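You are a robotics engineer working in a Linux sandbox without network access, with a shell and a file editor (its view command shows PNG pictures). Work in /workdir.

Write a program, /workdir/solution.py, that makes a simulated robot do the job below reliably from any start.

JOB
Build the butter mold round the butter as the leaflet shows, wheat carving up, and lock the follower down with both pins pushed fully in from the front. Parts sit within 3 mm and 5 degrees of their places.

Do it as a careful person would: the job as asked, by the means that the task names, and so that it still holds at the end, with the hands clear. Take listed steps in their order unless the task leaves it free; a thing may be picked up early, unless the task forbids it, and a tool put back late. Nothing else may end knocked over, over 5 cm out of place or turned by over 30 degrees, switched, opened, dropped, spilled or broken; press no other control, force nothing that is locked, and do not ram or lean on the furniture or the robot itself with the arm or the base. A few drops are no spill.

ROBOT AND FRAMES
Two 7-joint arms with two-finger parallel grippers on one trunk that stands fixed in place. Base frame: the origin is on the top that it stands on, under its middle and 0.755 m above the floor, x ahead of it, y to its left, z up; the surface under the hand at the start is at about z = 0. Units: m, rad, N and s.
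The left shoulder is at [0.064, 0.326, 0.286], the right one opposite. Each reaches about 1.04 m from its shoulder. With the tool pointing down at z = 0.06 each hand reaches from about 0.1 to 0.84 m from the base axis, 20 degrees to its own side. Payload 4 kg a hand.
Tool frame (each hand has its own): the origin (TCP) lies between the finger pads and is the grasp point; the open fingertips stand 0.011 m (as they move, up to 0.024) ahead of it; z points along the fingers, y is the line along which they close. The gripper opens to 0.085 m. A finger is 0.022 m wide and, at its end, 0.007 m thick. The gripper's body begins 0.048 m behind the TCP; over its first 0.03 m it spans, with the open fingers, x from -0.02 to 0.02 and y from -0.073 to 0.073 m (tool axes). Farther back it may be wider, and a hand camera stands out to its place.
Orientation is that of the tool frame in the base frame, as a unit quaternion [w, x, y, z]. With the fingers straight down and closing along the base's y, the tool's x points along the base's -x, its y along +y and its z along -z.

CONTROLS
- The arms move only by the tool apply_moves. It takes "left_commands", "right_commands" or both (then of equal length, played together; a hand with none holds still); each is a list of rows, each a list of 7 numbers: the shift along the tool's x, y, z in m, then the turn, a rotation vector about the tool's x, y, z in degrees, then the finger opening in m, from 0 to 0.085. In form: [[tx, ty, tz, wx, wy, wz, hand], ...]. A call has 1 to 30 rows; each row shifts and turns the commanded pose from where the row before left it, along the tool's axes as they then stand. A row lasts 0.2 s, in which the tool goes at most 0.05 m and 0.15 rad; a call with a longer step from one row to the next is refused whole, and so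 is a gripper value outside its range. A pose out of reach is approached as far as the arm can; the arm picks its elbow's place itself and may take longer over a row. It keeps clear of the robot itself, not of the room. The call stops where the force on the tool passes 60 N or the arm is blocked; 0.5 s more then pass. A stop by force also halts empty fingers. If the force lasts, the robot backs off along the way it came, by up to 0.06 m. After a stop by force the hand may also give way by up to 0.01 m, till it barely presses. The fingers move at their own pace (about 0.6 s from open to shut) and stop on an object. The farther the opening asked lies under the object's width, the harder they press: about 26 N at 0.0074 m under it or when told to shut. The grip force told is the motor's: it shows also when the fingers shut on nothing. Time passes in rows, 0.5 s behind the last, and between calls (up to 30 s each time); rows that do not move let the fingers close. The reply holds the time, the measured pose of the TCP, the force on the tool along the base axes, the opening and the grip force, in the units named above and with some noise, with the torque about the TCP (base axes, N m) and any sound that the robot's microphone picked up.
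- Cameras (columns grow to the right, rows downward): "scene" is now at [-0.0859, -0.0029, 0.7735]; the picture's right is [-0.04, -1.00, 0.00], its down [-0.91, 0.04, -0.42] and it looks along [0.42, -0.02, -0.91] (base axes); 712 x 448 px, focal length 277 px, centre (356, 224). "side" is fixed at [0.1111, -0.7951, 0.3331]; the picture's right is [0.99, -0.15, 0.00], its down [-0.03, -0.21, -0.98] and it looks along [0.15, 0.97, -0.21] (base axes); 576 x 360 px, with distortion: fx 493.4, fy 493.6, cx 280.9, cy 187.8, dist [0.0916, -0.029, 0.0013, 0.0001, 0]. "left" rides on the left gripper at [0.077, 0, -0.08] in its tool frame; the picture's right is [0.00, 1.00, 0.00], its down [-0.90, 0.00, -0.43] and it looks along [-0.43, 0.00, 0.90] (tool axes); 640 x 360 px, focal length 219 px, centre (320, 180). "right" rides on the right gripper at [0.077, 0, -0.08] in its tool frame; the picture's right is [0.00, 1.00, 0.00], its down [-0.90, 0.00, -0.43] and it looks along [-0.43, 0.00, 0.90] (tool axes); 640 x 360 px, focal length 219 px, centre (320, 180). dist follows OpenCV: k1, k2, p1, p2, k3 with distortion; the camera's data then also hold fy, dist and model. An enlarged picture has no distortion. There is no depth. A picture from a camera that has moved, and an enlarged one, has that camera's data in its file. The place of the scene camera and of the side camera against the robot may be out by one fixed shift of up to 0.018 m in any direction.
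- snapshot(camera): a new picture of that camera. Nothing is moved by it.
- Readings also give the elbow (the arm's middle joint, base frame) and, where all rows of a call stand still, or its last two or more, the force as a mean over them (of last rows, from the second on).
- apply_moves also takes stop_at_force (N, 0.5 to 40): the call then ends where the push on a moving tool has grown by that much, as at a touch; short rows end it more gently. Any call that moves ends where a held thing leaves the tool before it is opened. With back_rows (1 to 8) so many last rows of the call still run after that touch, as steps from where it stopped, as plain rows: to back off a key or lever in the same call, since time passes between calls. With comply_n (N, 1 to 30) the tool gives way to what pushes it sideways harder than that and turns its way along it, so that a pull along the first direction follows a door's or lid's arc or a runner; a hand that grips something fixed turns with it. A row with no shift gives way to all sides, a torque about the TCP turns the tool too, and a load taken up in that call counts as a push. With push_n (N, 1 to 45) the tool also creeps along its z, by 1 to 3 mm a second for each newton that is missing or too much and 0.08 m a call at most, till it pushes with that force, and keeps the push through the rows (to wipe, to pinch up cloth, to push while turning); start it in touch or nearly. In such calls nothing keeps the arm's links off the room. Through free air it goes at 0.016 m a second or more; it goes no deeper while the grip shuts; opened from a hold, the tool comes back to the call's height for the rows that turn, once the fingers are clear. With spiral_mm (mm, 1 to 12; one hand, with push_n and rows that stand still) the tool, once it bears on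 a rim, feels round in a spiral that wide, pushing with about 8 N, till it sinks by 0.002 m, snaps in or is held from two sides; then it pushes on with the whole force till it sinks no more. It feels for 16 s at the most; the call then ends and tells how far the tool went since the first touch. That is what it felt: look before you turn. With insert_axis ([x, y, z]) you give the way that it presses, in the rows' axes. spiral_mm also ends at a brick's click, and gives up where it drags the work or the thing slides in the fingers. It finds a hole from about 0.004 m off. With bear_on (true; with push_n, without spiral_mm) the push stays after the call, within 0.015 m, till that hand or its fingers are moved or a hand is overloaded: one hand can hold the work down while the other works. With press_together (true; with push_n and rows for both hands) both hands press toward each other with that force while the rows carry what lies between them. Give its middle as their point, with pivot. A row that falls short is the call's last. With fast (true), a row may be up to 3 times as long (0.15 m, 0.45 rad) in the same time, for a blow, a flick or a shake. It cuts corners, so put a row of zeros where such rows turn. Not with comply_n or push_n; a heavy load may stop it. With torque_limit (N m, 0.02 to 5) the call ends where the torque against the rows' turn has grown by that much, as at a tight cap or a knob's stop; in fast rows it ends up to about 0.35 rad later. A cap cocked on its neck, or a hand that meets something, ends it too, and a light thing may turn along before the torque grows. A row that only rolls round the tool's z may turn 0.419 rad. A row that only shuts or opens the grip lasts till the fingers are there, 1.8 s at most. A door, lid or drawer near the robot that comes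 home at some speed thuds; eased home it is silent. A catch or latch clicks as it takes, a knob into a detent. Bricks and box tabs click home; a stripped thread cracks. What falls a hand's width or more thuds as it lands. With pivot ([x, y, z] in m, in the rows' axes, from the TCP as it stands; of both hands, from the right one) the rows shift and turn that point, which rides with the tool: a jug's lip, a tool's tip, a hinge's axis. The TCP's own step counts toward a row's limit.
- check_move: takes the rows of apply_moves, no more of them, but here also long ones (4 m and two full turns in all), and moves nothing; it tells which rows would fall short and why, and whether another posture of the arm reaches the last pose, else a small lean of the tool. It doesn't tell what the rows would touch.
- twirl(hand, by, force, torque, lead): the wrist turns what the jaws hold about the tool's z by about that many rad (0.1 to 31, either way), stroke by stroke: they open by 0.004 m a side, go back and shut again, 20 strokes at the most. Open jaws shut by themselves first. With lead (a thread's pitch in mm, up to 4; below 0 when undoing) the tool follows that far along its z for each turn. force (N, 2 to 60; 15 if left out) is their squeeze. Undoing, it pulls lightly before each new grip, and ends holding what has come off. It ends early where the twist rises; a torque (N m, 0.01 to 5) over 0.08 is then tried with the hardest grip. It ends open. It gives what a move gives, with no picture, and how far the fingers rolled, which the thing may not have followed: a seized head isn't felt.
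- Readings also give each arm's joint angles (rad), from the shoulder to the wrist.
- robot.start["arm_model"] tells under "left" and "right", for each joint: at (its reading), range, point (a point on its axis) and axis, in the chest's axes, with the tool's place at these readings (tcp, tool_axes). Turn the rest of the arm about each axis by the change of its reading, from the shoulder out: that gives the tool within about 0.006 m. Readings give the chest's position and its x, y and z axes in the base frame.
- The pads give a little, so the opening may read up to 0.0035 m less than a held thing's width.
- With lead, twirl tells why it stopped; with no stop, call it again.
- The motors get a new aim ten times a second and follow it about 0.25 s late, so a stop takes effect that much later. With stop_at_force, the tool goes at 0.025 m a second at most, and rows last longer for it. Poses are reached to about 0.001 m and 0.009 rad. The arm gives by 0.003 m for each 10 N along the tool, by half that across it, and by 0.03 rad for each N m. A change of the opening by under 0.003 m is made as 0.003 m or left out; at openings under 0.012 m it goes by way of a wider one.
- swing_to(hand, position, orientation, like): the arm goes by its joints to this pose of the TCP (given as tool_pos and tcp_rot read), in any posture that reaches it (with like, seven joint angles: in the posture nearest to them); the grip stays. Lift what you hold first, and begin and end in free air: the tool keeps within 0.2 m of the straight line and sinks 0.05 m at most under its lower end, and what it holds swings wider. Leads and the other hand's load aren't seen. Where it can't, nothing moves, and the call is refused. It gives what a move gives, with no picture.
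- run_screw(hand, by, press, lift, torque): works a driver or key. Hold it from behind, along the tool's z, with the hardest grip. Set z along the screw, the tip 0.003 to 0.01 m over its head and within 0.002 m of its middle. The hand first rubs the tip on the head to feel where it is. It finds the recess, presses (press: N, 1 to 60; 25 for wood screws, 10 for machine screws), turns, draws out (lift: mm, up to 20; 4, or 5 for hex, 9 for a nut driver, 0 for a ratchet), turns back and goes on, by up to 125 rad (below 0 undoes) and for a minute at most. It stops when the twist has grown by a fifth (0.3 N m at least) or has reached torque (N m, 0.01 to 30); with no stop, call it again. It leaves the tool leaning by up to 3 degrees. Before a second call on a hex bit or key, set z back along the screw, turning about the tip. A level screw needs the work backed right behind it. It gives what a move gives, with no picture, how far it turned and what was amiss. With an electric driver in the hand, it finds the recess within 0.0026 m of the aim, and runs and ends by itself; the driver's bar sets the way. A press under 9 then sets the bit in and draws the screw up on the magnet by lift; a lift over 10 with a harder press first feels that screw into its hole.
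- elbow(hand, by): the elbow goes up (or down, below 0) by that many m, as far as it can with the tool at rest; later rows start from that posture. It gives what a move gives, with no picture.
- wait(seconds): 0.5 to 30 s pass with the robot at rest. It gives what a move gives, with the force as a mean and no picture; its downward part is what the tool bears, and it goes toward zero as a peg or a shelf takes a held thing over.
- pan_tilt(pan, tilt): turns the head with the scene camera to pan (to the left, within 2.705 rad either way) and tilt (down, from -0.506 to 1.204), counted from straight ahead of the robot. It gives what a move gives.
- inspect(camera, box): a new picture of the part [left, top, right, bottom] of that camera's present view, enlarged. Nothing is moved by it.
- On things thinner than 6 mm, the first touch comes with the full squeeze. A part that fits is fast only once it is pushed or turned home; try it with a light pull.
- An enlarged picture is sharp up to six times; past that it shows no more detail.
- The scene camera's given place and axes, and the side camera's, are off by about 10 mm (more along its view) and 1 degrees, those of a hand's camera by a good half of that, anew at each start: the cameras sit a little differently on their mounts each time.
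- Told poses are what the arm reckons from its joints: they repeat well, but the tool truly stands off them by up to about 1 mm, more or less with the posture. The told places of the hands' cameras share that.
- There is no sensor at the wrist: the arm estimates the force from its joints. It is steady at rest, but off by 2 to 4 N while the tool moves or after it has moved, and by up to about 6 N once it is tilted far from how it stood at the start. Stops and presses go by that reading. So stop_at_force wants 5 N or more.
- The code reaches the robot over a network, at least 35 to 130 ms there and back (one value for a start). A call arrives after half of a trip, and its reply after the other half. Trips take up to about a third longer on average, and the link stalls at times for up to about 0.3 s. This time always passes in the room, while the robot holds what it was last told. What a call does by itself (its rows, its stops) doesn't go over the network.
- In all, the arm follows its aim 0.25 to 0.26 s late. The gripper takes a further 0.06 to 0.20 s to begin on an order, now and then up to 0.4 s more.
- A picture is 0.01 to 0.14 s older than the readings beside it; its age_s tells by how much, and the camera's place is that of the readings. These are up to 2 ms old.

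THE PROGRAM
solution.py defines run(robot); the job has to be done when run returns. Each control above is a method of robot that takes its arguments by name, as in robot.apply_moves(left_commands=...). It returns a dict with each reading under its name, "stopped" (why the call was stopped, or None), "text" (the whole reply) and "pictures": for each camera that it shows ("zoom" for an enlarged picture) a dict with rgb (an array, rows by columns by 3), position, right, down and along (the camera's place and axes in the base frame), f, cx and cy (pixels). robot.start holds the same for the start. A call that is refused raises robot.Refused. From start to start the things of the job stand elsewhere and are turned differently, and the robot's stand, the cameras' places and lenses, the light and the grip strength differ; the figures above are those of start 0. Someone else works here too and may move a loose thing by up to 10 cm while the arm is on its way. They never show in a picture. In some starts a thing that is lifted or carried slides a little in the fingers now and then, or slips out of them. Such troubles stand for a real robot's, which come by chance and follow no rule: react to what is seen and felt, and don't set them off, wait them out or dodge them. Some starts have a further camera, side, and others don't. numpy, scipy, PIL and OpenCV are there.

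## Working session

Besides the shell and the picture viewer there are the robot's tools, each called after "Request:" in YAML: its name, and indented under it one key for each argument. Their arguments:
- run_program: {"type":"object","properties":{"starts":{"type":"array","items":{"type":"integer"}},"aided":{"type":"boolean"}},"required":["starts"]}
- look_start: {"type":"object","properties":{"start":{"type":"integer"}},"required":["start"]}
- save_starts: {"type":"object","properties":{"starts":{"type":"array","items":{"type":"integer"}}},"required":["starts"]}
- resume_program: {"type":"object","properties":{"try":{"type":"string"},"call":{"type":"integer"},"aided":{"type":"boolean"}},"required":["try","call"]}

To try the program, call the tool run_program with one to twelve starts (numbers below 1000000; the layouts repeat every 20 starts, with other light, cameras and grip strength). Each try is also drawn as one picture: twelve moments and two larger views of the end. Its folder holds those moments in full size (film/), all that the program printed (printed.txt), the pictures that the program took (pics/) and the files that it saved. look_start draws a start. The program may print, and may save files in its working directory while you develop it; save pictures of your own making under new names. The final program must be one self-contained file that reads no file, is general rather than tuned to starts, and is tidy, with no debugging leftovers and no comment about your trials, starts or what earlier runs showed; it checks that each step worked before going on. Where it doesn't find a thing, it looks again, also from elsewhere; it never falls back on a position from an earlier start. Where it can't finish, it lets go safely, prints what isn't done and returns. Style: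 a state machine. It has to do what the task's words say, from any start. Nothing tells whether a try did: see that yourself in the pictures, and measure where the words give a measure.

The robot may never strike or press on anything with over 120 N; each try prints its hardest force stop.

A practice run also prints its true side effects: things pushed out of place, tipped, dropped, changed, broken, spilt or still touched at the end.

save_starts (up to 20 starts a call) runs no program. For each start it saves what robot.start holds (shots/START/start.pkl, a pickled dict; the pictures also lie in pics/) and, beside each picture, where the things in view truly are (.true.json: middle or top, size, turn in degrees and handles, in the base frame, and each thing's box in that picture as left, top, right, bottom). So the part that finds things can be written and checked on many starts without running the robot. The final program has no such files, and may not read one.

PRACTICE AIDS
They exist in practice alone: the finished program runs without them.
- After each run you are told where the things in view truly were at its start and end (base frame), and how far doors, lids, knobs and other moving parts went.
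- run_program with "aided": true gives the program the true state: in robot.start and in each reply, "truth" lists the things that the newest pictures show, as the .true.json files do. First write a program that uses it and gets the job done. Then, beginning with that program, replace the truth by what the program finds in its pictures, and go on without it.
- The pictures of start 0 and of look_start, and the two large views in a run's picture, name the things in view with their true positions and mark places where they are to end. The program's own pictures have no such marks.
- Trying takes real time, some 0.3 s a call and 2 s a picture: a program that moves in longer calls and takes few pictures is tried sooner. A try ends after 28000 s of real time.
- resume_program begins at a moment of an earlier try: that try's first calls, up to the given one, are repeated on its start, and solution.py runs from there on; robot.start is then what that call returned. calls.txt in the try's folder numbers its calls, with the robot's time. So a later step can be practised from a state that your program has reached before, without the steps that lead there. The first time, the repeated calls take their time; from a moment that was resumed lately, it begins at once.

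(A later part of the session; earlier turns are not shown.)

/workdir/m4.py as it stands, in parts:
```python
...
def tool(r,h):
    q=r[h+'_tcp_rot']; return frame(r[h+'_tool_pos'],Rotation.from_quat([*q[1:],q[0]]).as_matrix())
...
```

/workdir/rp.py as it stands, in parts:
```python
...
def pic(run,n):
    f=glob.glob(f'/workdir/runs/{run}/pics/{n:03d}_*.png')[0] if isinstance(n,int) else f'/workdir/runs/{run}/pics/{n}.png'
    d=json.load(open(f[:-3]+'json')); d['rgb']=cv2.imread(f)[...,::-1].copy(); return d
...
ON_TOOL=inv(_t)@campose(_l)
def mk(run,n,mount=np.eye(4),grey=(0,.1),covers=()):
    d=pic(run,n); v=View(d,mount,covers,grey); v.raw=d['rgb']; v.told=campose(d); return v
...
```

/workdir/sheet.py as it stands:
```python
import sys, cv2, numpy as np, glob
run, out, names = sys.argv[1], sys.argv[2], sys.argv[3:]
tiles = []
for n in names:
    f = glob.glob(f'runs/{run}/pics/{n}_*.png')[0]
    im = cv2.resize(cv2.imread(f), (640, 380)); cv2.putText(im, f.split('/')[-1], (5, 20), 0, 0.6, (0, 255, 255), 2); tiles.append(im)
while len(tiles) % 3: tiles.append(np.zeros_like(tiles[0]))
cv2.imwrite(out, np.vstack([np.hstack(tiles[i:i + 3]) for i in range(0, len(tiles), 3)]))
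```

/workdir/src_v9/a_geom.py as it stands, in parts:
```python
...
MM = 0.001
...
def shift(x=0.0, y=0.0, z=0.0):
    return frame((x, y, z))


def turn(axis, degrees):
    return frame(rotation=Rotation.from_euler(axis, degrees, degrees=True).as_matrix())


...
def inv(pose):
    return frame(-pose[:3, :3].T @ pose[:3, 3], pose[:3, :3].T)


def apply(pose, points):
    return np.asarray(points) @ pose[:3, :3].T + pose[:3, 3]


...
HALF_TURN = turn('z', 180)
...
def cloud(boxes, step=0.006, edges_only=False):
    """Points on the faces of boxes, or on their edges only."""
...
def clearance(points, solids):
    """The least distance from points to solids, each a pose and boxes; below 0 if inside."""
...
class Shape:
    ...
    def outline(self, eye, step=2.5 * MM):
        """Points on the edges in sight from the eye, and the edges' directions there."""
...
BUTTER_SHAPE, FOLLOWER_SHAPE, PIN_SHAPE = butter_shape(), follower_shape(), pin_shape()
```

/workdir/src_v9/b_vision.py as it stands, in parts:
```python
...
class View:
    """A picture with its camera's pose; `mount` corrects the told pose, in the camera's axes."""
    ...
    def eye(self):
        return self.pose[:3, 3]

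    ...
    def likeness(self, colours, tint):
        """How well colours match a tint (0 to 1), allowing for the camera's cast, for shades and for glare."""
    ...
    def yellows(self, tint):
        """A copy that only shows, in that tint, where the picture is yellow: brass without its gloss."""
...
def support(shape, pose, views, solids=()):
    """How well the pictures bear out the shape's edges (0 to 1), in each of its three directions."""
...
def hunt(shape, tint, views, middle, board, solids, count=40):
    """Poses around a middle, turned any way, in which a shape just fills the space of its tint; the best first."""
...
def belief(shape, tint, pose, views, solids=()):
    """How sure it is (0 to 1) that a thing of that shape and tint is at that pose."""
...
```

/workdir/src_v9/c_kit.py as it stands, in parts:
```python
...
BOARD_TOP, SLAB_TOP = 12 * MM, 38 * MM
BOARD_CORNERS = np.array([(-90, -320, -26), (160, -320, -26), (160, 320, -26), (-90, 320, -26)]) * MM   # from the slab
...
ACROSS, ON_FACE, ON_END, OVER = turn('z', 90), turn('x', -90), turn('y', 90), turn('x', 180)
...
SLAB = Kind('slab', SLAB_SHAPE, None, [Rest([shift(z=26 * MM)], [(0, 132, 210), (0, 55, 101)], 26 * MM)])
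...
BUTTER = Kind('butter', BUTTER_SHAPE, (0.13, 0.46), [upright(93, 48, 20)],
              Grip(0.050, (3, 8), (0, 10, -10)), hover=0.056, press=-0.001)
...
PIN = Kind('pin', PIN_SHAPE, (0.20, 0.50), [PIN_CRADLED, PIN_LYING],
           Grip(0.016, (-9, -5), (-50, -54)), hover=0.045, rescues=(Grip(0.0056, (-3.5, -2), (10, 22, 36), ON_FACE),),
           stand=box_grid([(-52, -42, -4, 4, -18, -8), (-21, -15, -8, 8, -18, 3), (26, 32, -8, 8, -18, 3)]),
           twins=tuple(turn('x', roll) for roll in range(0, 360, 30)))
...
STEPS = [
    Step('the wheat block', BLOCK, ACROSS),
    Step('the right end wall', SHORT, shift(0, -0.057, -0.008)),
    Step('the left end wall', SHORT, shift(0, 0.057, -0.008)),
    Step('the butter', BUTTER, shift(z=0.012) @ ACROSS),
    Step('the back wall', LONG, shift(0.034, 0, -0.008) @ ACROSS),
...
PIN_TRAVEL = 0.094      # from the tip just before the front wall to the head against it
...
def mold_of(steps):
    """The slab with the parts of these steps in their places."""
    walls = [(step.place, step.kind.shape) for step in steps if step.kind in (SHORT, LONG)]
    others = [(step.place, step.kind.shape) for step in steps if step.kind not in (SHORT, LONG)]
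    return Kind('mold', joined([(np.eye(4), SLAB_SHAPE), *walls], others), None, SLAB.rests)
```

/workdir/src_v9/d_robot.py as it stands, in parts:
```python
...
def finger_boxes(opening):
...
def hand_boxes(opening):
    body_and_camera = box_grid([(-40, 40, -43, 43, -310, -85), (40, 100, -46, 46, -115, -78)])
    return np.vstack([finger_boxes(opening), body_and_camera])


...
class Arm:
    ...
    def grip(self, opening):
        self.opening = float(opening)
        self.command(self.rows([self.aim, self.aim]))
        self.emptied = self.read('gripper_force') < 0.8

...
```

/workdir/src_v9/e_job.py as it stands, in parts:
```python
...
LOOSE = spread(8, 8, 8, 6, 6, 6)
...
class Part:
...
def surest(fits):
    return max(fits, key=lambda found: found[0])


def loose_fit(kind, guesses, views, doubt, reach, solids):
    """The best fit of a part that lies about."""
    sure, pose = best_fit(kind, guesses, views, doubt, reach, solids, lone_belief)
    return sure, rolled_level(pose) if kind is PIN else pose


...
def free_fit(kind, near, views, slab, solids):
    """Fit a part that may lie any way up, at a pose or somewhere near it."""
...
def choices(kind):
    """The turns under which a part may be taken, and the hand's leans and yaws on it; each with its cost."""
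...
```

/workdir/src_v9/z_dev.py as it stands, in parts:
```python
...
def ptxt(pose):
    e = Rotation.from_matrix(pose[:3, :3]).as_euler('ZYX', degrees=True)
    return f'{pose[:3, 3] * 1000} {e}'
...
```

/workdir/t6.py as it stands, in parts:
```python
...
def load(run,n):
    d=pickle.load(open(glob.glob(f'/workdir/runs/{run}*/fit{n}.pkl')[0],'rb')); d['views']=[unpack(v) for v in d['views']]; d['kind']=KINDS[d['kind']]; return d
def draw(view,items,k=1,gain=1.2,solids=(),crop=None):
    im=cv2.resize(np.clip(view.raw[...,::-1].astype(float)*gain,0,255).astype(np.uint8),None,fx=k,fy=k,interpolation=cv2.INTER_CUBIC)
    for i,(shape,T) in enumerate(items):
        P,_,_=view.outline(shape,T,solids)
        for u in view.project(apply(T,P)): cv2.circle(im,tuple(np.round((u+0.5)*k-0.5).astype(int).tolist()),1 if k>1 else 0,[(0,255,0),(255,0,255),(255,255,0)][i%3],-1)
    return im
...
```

```bash
cd /workdir; cat > rp3.py <<'EOF'
from rp import *
slab=shift(0.265,-0.12,SLAB_TOP)
# outline points in the own view at the pin's line-up, for each hold
d=pic('062_start813',468)
for i in (7,8):
  mold=mold_of({s:s.place for s in STEPS[:i]})
  for lean,yaw in itertools.product((0,20,-20),(180,0)):
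    out=[]
    for roll in (0,25):
      hold=turn('x',roll)@PIN.grip.hold(-54,-9,lean,yaw)
      for T in (shift(-PIN_TRAVEL,0,0.045),shift(-PIN_TRAVEL),shift(-PIN_TRAVEL+.018),shift(-0.008,0,0.085),shift(0.02,0,0.085)):
        p=slab@T@STEPS[i].place; tool=p@hold; v=View(d,covers=[(tool,finger_boxes(.014))]); v.pose=tool@ON_TOOL
        out.append(len(v.outline(mold.shape,slab,[Part(PIN,p).solid])[0]))
    print(i,lean,yaw,out)
for i in range(7):
  s=STEPS[i]; mold=mold_of({s:s.place for s in STEPS[:i]}); out=[]
  for lean,yaw,_ in choices(s.kind)[1]:
    hold=s.kind.grip.hold(0,s.kind.grip.tips[0],lean,yaw); o=[]
    for z in (s.kind.hover+.03,s.kind.hover,s.kind.hover-.018):
      for tw in (np.eye(4),HALF_TURN):
        p=slab@shift(z=z)@s.place@tw; tool=p@hold; v=View(d,covers=[(tool,finger_boxes(s.kind.grip.width))]); v.pose=tool@ON_TOOL
        o.append(len(v.outline(mold.shape,slab,[Part(s.kind,p).solid])[0]))
    out.append((lean,yaw,min(o)))
  print(s.name,out)
EOF
python rp3.py
cat > rp4.py <<'EOF'
from rp import *
run='062_start813'
L,R,S=pickle.load(open('/tmp/cal813.pkl','rb'))
slab=L[2]; placed={s:s.place for s in STEPS[:8]}
built=[Part(SLAB,slab).solid]+[Part(s.kind,slab@s.place).solid for s in placed]+[(slab@STEPS[7].place@shift(-0.018),PIN_SHAPE.bulk)]
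views=[]
for n in (587,590,593,596):
    o=mk(run,n,L[0],L[1]); o.covers=[(o.told@inv(ON_TOOL),finger_boxes(0.085))]; views.append(o)
t=time.time()
H=hunt(PIN_SHAPE,PIN.tint,views,np.array([.23,-.15,.08]),apply(slab,BOARD_CORNERS),built)
print(time.time()-t)
for h in H[:40:3]: print(ptxt(h))
sure,pose=free_fit(PIN,slab@STEPS[8].place,views,slab,built); print(sure,ptxt(pose),time.time()-t)
best=[]
for pitch in (-60,-70,-80):
  for yaw in (-30,-50,-70):
    g=shift(0.218,-0.166,0.089)@turn('z',yaw)@turn('y',pitch); best.append(loose_fit(PIN,[g],views,LOOSE,7*MM,built))
s2,p2=surest(best); print('true',s2,ptxt(p2),[belief(PIN_SHAPE,PIN.tint,p2,[v],built) for v in views],[support(PIN_SHAPE,p2,[v],built) for v in views])
ims=[draw(v,[(PIN_SHAPE,pose),(PIN_SHAPE,p2)],1,solids=built) for v in views]
cv2.imwrite('/tmp/o.png',np.vstack([np.hstack(ims[:2]),np.hstack(ims[2:])]))
EOF
python rp4.py
```

```text
7 0 180 [341, 206, 448, 793, 832, 259, 137, 299, 616, 720]
7 0 0 [144, 59, 105, 732, 848, 159, 31, 51, 728, 822]
7 20 180 [78, 93, 187, 391, 706, 55, 65, 136, 315, 580]
7 20 0 [40, 8, 40, 529, 725, 69, 13, 30, 589, 747]
7 -20 180 [597, 386, 547, 882, 864, 478, 313, 428, 781, 757]
7 -20 0 [425, 237, 281, 847, 918, 340, 141, 196, 862, 933]
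8 0 180 [307, 195, 400, 782, 830, 319, 216, 414, 829, 868]
8 0 0 [168, 64, 105, 731, 836, 114, 70, 119, 760, 842]
8 20 180 [69, 78, 162, 391, 705, 46, 79, 182, 359, 645]
8 20 0 [45, 6, 39, 519, 702, 17, 11, 28, 508, 695]
8 -20 180 [582, 378, 538, 860, 851, 564, 420, 518, 886, 891]
8 -20 0 [445, 263, 295, 847, 911, 501, 306, 374, 866, 915]
the wheat block [(0, 0, 287), (20, 0, 304), (-20, 0, 314), (35, 0, 267), (-35, 0, 296)]
the right end wall [(0, 0, 465), (20, 0, 423), (-20, 0, 439), (35, 0, 355), (-35, 0, 429)]
the left end wall [(0, 0, 564), (20, 0, 537), (-20, 0, 528), (35, 0, 443), (-35, 0, 525)]
the butter [(0, 0, 510), (20, 0, 350), (-20, 0, 423), (35, 0, 259), (-35, 0, 351)]
the back wall [(0, 0, 571), (20, 0, 470), (-20, 0, 514), (35, 0, 373), (-35, 0, 347)]
the front wall [(0, 0, 517), (20, 0, 405), (-20, 0, 480), (35, 0, 360), (-35, 0, 341)]
the follower [(0, 0, 652), (20, 0, 465), (-20, 0, 527), (35, 0, 403), (-35, 0, 336), (0, 90, 716)]
4.488330841064453
[231.47 -93.74 101.94] [-87.73   2.11 101.11]
[230.87 -88.53 102.73] [89.21  2.41  6.93]
[ 231.44 -102.66  101.93] [ -89.4     0.38 -143.33]
[231.55 -93.62 101.6 ] [ 89.48  -0.07 152.14]
[231.35 -93.21 101.67] [-89.48   0.02 -55.09]
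[231.4  -91.1  102.14] [-89.34   2.22  32.56]
[ 231.15 -131.03  102.02] [-86.82   2.06 104.99]
[233.08 -89.09 101.79] [-90.78   0.27  56.81]
[231.19 -91.15 102.84] [89.32  3.2  20.21]
[231.88 -95.99 101.67] [ -89.87   -0.12 -136.72]
[ 232.29 -101.85  102.77] [-90.9    2.85  13.01]
[231.11 -96.1  102.71] [88.9   2.92 12.91]
[231.56 -94.57 101.6 ] [ 87.42  -0.02 -60.49]
[230.94 -90.33 101.38] [  86.48   -0.15 -103.19]
0.3345600930631956 [ 229.45 -138.35   99.17] [92.26  4.65  0.  ] 25.55107879638672
true 0.6754624207585161 [ 218.75 -164.54   88.91] [-30.13 -63.68  -0.  ] [np.float64(0.777890608487192), np.float64(0.5613525816208157), np.float64(0.49024717252807326), np.float64(0.7026150880092141)] [np.float64(0.777890608487192), np.float64(0.778980961517918), np.float64(0.9379739841627599), np.float64(0.8140962601433024)]
```

View /tmp/o.png

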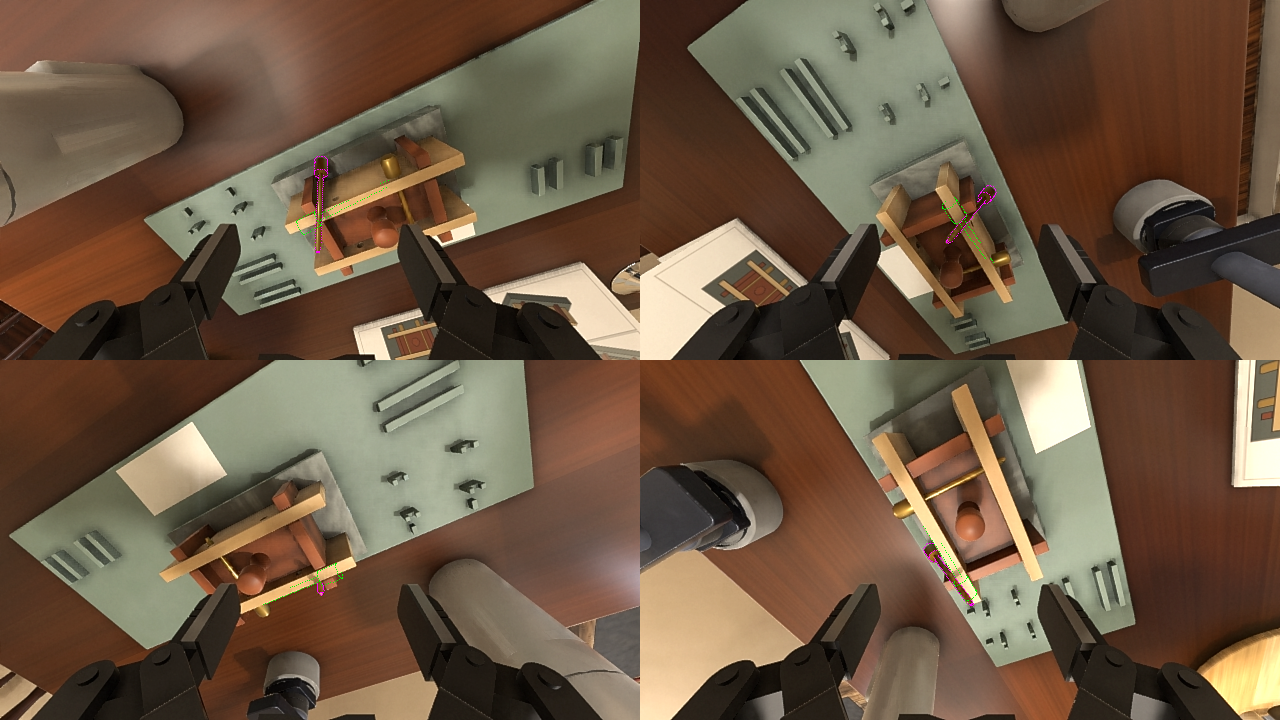

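```bash
cd /workdir; grep -h "survey pin\|survey " runs/0[3-6]*/log.txt | grep -c "survey pin"; grep "\] survey pin" runs/0[3-6]*/log.txt | cut -c1-230 | tail -40
cat > rp5.py <<'EOF'
from rp import *
run='062_start813'
L,R,S=pickle.load(open('/tmp/cal813.pkl','rb'))
slab=L[2]; placed={s:s.place for s in STEPS[:8]}
built=[Part(SLAB,slab).solid]+[Part(s.kind,slab@s.place).solid for s in placed]+[(slab@STEPS[7].place@shift(-0.018),PIN_SHAPE.bulk)]
views=[]
for n in (587,590,593,596):
    o=mk(run,n,L[0],L[1]); o.covers=[(o.told@inv(ON_TOOL),finger_boxes(0.085))]; views.append(o)
a=[v.likeness(v.image,PIN.tint) for v in views]; b=[(y:=v.yellows(PIN.tint)).likeness(y.image,PIN.tint) for v in views]
cv2.imwrite('/tmp/o.png',(np.vstack([np.hstack(a[:2]+a[3:]),np.hstack(b[:2]+b[3:])])*255).astype(np.uint8))
H=hunt(PIN_SHAPE,PIN.tint,[v.yellows(PIN.tint) for v in views],np.array([.23,-.15,.08]),apply(slab,BOARD_CORNERS),built)
for h in H[:40:4]: print(ptxt(h))
EOF
python rp5.py
```

```text
29
runs/038_start9/log.txt:    [1] survey pin 0.74 [0.8, 0.79, 0.66, 0.69] [ 237.4 -265.6   31.2] [ 0.6 -1.1  0. ] err [ 1.4 -0.6  1.2] (true yaw -90.0 tilt 90)
runs/038_start9/log.txt:    [18] survey pin 0.74 [0.74, 0.8, 0.67, 0.77] [ 237.4 -190.8   31.4] [-0.6 -0.4  0. ] err [ 1.4 -0.8  1.4] (true yaw -91.0 tilt 90)
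runs/038_start9/log.txt:    [34] survey pin 0.31 [0.56, 0.08, 0.15, 0.57] [ 124.  -170.4   15.5] [23.1  2.5  0. ] err [18.  11.6  9.5] (true yaw 118.0 tilt 93)
runs/038_start9/log.txt:    [51] survey pin 0.37 [0.0, 0.61, 0.3, 0.4] [376.   50.6  11.3] [86.4 12.4  0. ] err [254.  257.6   5.3] (true yaw -53.0 tilt 93)
runs/039_start33/log.txt:    [4] survey pin 0.80 [0.81, 0.77, 0.78, 0.74] [ 286.6 -298.2   18.4] [28.3  2.3  0. ] err [-0.4 -1.2  0.4] (true yaw -62.0 tilt 93)
runs/040_start33/log.txt:    [4] survey pin 0.78 [0.82, 0.76, 0.69, 0.62] [ 291.2 -306.4   18.6] [32.3  2.6 -0. ] err [-0.8 -1.4  0.6] (true yaw 151.0 tilt 93)
runs/040_start33/log.txt:    [7] survey pin 0.77 [0.84, 0.7, 0.74, 0.71] [ 291.5 -306.    18.4] [32.3  3.2 -0. ] err [-0.5 -1.   0.4] (true yaw 151.0 tilt 93)
runs/040_start33/log.txt:    [10] survey pin 0.76 [0.84, 0.71, 0.73, 0.69] [ 291.7 -305.7   18.9] [32.4  2.6  0. ] err [-0.3 -0.7  0.9] (true yaw 151.0 tilt 93)
runs/040_start33/log.txt:    [13] survey pin 0.77 [0.83, 0.71, 0.76, 0.72] [ 291.4 -305.7   18.5] [32.3  3.   0. ] err [-0.6 -0.7  0.5] (true yaw 151.0 tilt 93)
runs/041_start33/log.txt:    [4] survey pin 0.80 [0.83, 0.82, 0.57, 0.7] [ 273.6 -272.    18.8] [8.9 2.6 0. ] err [-0.4 -1.   0.8] (true yaw -79.0 tilt 93)
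runs/042_start33/log.txt:    [4] survey pin 0.79 [0.78, 0.84, 0.59, 0.69] [ 273.4 -274.    19. ] [10.4  3.2 -0. ] err [-0.6 -1.   1. ] (true yaw -79.0 tilt 93)
runs/043_start7/log.txt:    [111] survey pin 0.74 [0.77, 0.71, 0.63, 0.74] [ 156.8 -104.3   25.1] [ -7.2 -20.7   0. ] err [ 0.8 -1.3  0.1] (true yaw -101.0 tilt 70)
runs/044_start125/log.txt:    [115] survey pin 0.42 [0.45, 0.36, 0.27, 0.35] [186.7   8.9  87.9] [ 0.8 -3.7  0. ] err [-7.3 -1.1  1.9] (true yaw -89.0 tilt 89)
runs/044_start125/log.txt:    [116] survey pin 0.26 [0.36, 0.27, 0.14, 0.14] [250.3  14.3 101.6] [-86.9   4.8   0. ] err [56.3  4.3 15.6] (true yaw -89.0 tilt 89)
runs/044_start125/log.txt:    [117] survey pin 0.27 [0.16, 0.22, 0.45, 0.19] [165.   -5.7 114.1] [-34.  -48.9   0. ] err [-29.  -15.7  28.1] (true yaw -89.0 tilt 89)
runs/044_start125/log.txt:    [118] survey pin 0.26 [0.19, 0.15, 0.67, 0.11] [172.4   0.2 112.4] [-15.7 -42.   -0. ] err [-21.6  -9.8  26.4] (true yaw -89.0 tilt 89)
runs/044_start125/log.txt:    [119] survey pin 0.22 [0.2, 0.0, 0.33, 0.14] [152.5  15.1  93.1] [ 32.  -29.8  -0. ] err [-41.5   5.1   7.1] (true yaw -89.0 tilt 89)
runs/044_start125/log.txt:    [120] survey pin 0.23 [0.19, 0.29, 0.33, 0.17] [181.7 -64.2 102.4] [-87.3   3.9  -0. ] err [ 28.7 -17.2  40.4] (true yaw -113.0 tilt 28)
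runs/044_start125/log.txt:    [121] survey pin 0.31 [0.34, 0.34, 0.31, 0.24] [188.    8.2  90.9] [-177.5    0.6    0. ] err [-6.  -1.8  4.9] (true yaw -89.0 tilt 89)
runs/044_start125/log.txt:    [122] survey pin 0.22 [0.22, 0.21, 0.1, 0.25] [248.6  23.6 103.5] [90.8 -1.   0. ] err [54.6 13.6 17.5] (true yaw -89.0 tilt 89)
runs/044_start125/log.txt:    [123] survey pin 0.39 [0.47, 0.39, 0.25, 0.45] [185.8   8.7  88.1] [ 0.7 -4.8  0. ] err [-8.2 -1.3  2.1] (true yaw -89.0 tilt 89)
runs/044_start125/log.txt:    [124] survey pin 0.35 [0.49, 0.13, 0.49, 0.35] [182.6   8.   91.8] [ 1.1 -2.4 -0. ] err [-11.4  -2.    5.8] (true yaw -89.0 tilt 89)
runs/045_start125/log.txt:    [16] survey pin 0.80 [0.86, 0.75] [ 185.1 -267.3   28. ] [ 1.4 -0.5  0. ] err [-1.9 -2.3 -2. ] (true yaw -89.0 tilt 90)
runs/049_start511/log.txt:    [82] survey pin 0.62 [0.6, 0.64] [ 185.8 -313.3   30.3] [ 0.3 -2.8  0. ] err [-0.2  1.7  0.3] (true yaw -90.0 tilt 90)
runs/050_start510/log.txt:    [94] survey pin 0.18 [0.19, 0.27, 0.19, 0.1] [183.8 -30.  102.8] [88.5  2.1 -0. ] err [-25.2   9.   16.8] (true yaw -90.0 tilt 90)
runs/050_start510/log.txt:    [108] survey pin 0.20 [0.16, 0.24, 0.27, 0.09] [183.3 -82.5 102.1] [-87.9   4.2   0. ] err [-25.7 -43.5  16.1] (true yaw -90.0 tilt 90)
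runs/050_start511/log.txt:    [88] survey pin 0.22 [0.17, 0.0, 0.19, 0.27] [182.6 -32.4 103.2] [-92.1   3.5   0. ] err [-26.4   5.6  17.2] (true yaw -90.0 tilt 90)
runs/058_start739/log.txt:    [16] survey pin 0.69 [0.62, 0.7, 0.61, 0.7] [165.4  10.2  83.7] [ 0.3 -8.8 -0. ] err [ 1.4 -0.8 -0.3] (true yaw -92.0 tilt 81)
runs/058_start739/log.txt:    [44] survey pin 0.72 [0.77, 0.79, 0.58, 0.73] [186.3 -52.6  87.8] [-0.1 -7.7 -0. ] err [ 1.3 -2.6  0.8] (true yaw -92.0 tilt 83)
[ 219.53 -164.75   89.81] [-30.25 -63.74  92.69]
[ 219.45 -164.65   89.45] [-31.53 -63.49  79.28]
[ 219.6  -165.1    90.65] [-29.76 -63.91 121.38]
[ 219.39 -164.96   89.11] [-31.49 -64.16  21.5 ]
[ 299.97 -123.95  100.97] [-90.71  -0.83 -76.08]
[ 218.97 -164.77   90.23] [ -28.62  -63.32 -141.34]
[ 298.3  -121.22  101.9 ] [-89.98   0.26 -43.67]
[ 217.44 -163.98   85.71] [-29.23 -62.84  70.43]
[ 217.74 -163.85   84.83] [-32.35 -64.78 -14.6 ]
[300.32 -90.75 102.48] [-90.04   2.74  17.61]
```

View /tmp/o.png

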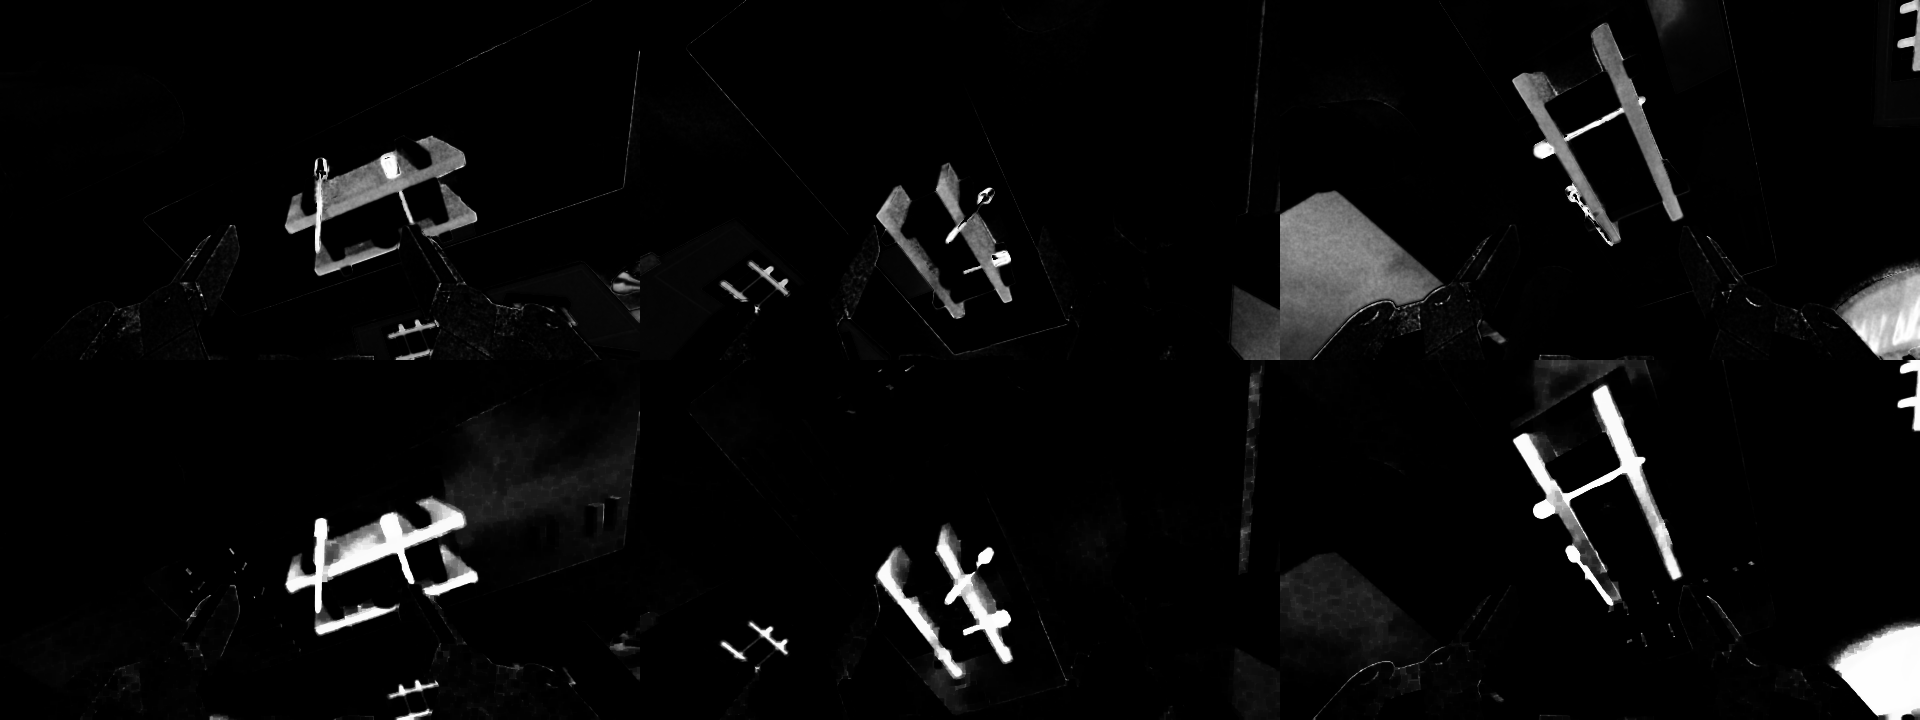

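```bash
cd /workdir; nproc; cat > rp6.py <<'EOF'
from rp import *
from multiprocessing import Pool
cv2.setNumThreads(1)
cases=[('038_start9',1),('038_start9',18),('039_start33',4),('040_start33',4),('041_start33',4),('043_start7',111),('045_start125',16),('049_start511',82),('058_start739',16),('058_start739',44),('038_start9',34),('813',587),('813',501),('813',526)]
def get(run,n):
    if run=='813':
        L,R,S=pickle.load(open('/tmp/cal813.pkl','rb')); slab=L[2]; placed=STEPS[:8]
        built=[Part(SLAB,slab).solid]+[Part(s.kind,slab@s.place).solid for s in placed]+[(slab@STEPS[7].place@shift(-0.018),PIN_SHAPE.bulk)]
        views=[]
        for m in {587:(587,590,593,596),501:(501,505,508,511),526:(526,529,532,535)}[n]:
            o=mk('062_start813',m,L[0],L[1]); o.covers=[(o.told@inv(ON_TOOL),finger_boxes(0.085))]; views.append(o)
        return views,built,slab@STEPS[8].place,np.array([.218,-.165,.089])
    d=load(run,n); c=min((np.array(t['centre']) for t in d['truth']),key=lambda c:np.linalg.norm(c-d['pose'][:3,3]))
    return d['views'],d['solids'],d['guesses'],c
def job(a):
    (run,n),var=a
    views,solids,near,c=get(run,n); slab=solids[0][0]
    if 's' in var: solids=solids+[(p,b+[-4*MM,4*MM]) for p,b in solids if np.ptp(b[:,0])>0.17 and np.ptp(b[:,1])<0.02]
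    if 'y' in var: views=[v.yellows(PIN.tint) for v in views]
    H=hunt(PIN_SHAPE,PIN.tint,views,Part(PIN,near).middle,apply(slab,BOARD_CORNERS),solids)
    g=[]
    for h in H:
        p=Part(PIN,h)
        if len(g)<4 and all(cdist(p.corners,o.corners).min(1).max()>9*MM for o in g): g.append(p)
    return [int(np.linalg.norm(p.pose[:3,3]-c)*1e3) for p in g]
V=['','y','s','ys']
with Pool(4) as P: r=P.map(job,[(c,v) for c in cases for v in V])
for i,c in enumerate(cases): print(c,*[f'{v}:{x}' for v,x in zip(V,r[4*i:4*i+4])])
EOF
OMP_NUM_THREADS=1 python rp6.py
cat > rp7.py <<'EOF'
from rp import *
slab=shift(0.265,-0.02,SLAB_TOP)
obst=[Part(SLAB,slab).solid]+[Part(s.kind,slab@s.place).solid for s in STEPS[:3]]
for dx in (0.105,0.103,0.101,0.098):
  pose=shift(0.265+dx,-0.013,BOARD_TOP)@turn('z',-2)@ACROSS
  print(dx,[(sl,t,[round(clearance(apply(pose@BUTTER.grip.hold(o,t),cloud(hand_boxes(.05+sl),.008)),obst)*1e3,1) for o in (0,10,-10)]) for sl in (.01,.004) for t in (3,8,13)])
EOF
python rp7.py; python sheet.py 062_start814 /tmp/o.png 162 247 250
```

```text
2
('038_start9', 1) :[321, 359, 329, 343] y:[166, 165, 176, 170] s:[323, 357, 322, 322] ys:[166, 180, 172, 169]
('038_start9', 18) :[298, 306, 292, 302] y:[123, 300, 307, 287] s:[309, 301, 292, 300] ys:[316, 121, 312, 303]
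('039_start33', 4) :[2, 8, 5] y:[172, 1, 171, 172] s:[2, 1, 8, 4] ys:[1, 0]
('040_start33', 4) :[1, 1, 6, 12] y:[180, 1, 180, 179] s:[1, 1, 11, 10] ys:[1, 2, 7, 11]
('041_start33', 4) :[0, 6, 13, 4] y:[162, 147, 153, 165] s:[1, 4, 11, 4] ys:[1, 0]
('043_start7', 111) :[0, 2, 9, 4] y:[111, 171, 112, 164] s:[3, 1, 2, 7] ys:[1, 4, 5, 2]
('045_start125', 16) :[4, 9, 9, 9] y:[4, 10, 8, 1] s:[3, 5, 9, 8] ys:[4, 10, 11, 6]
('049_start511', 82) :[1, 1, 9] y:[2] s:[4, 2, 9] ys:[1, 2]
('058_start739', 16) :[2, 9, 3] y:[27, 27, 45, 53] s:[1, 10, 0] ys:[0, 1, 70, 69]
('058_start739', 44) :[16, 15, 16, 18] y:[43, 26, 46, 59] s:[3, 2, 6, 11] ys:[2, 6, 196, 196]
('038_start9', 34) :[386, 375, 388, 384] y:[253, 388, 396, 379] s:[393, 375, 379, 388] ys:[397, 251, 391, 389]
('813', 587) :[76, 63, 78, 75] y:[3, 91, 3, 93] s:[75, 79, 72, 76] ys:[1, 100, 90, 1]
('813', 501) :[76, 77, 23, 83] y:[1, 0, 6, 12] s:[33, 26, 48, 20] ys:[1, 3, 5, 77]
('813', 526) :[53, 23, 47, 21] y:[2, 1] s:[33, 50, 65, 51] ys:[1, 9]
0.105 [(0.01, 3, [np.float64(-4.4), np.float64(-4.0), np.float64(-4.7)]), (0.01, 8, [np.float64(-1.5), np.float64(-1.5), np.float64(-1.5)]), (0.01, 13, [np.float64(-2.9), np.float64(-2.9), np.float64(-2.9)]), (0.004, 3, [np.float64(-1.4), np.float64(-1.0), np.float64(-1.7)]), (0.004, 8, [np.float64(-1.4), np.float64(-1.0), np.float64(-1.7)]), (0.004, 13, [np.float64(-1.4), np.float64(-1.0), np.float64(-1.7)])]
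0.103 [(0.01, 3, [np.float64(-4.9), np.float64(-4.9), np.float64(-4.9)]), (0.01, 8, [np.float64(-1.5), np.float64(-1.5), np.float64(-1.7)]), (0.01, 13, [np.float64(-2.9), np.float64(-2.9), np.float64(-2.9)]), (0.004, 3, [np.float64(-3.4), np.float64(-3.0), np.float64(-3.7)]), (0.004, 8, [np.float64(-2.8), np.float64(-2.8), np.float64(-2.8)]), (0.004, 13, [np.float64(-3.4), np.float64(-3.0), np.float64(-3.7)])]
0.101 [(0.01, 3, [np.float64(-3.5), np.float64(-3.9), np.float64(-3.7)]), (0.01, 8, [np.float64(-3.4), np.float64(-3.0), np.float64(-3.7)]), (0.01, 13, [np.float64(-3.1), np.float64(-3.0), np.float64(-3.1)]), (0.004, 3, [np.float64(-5.4), np.float64(-5.0), np.float64(-5.5)]), (0.004, 8, [np.float64(-2.8), np.float64(-2.8), np.float64(-2.8)]), (0.004, 13, [np.float64(-3.8), np.float64(-3.8), np.float64(-3.8)])]
0.098 [(0.01, 3, [np.float64(-5.5), np.float64(-5.5), np.float64(-5.2)]), (0.01, 8, [np.float64(-5.5), np.float64(-5.5), np.float64(-5.2)]), (0.01, 13, [np.float64(-3.1), np.float64(-3.1), np.float64(-3.1)]), (0.004, 3, [np.float64(-3.5), np.float64(-3.9), np.float64(-3.7)]), (0.004, 8, [np.float64(-3.4), np.float64(-3.0), np.float64(-3.7)]), (0.004, 13, [np.float64(-3.5), np.float64(-3.8), np.float64(-3.7)])]
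```

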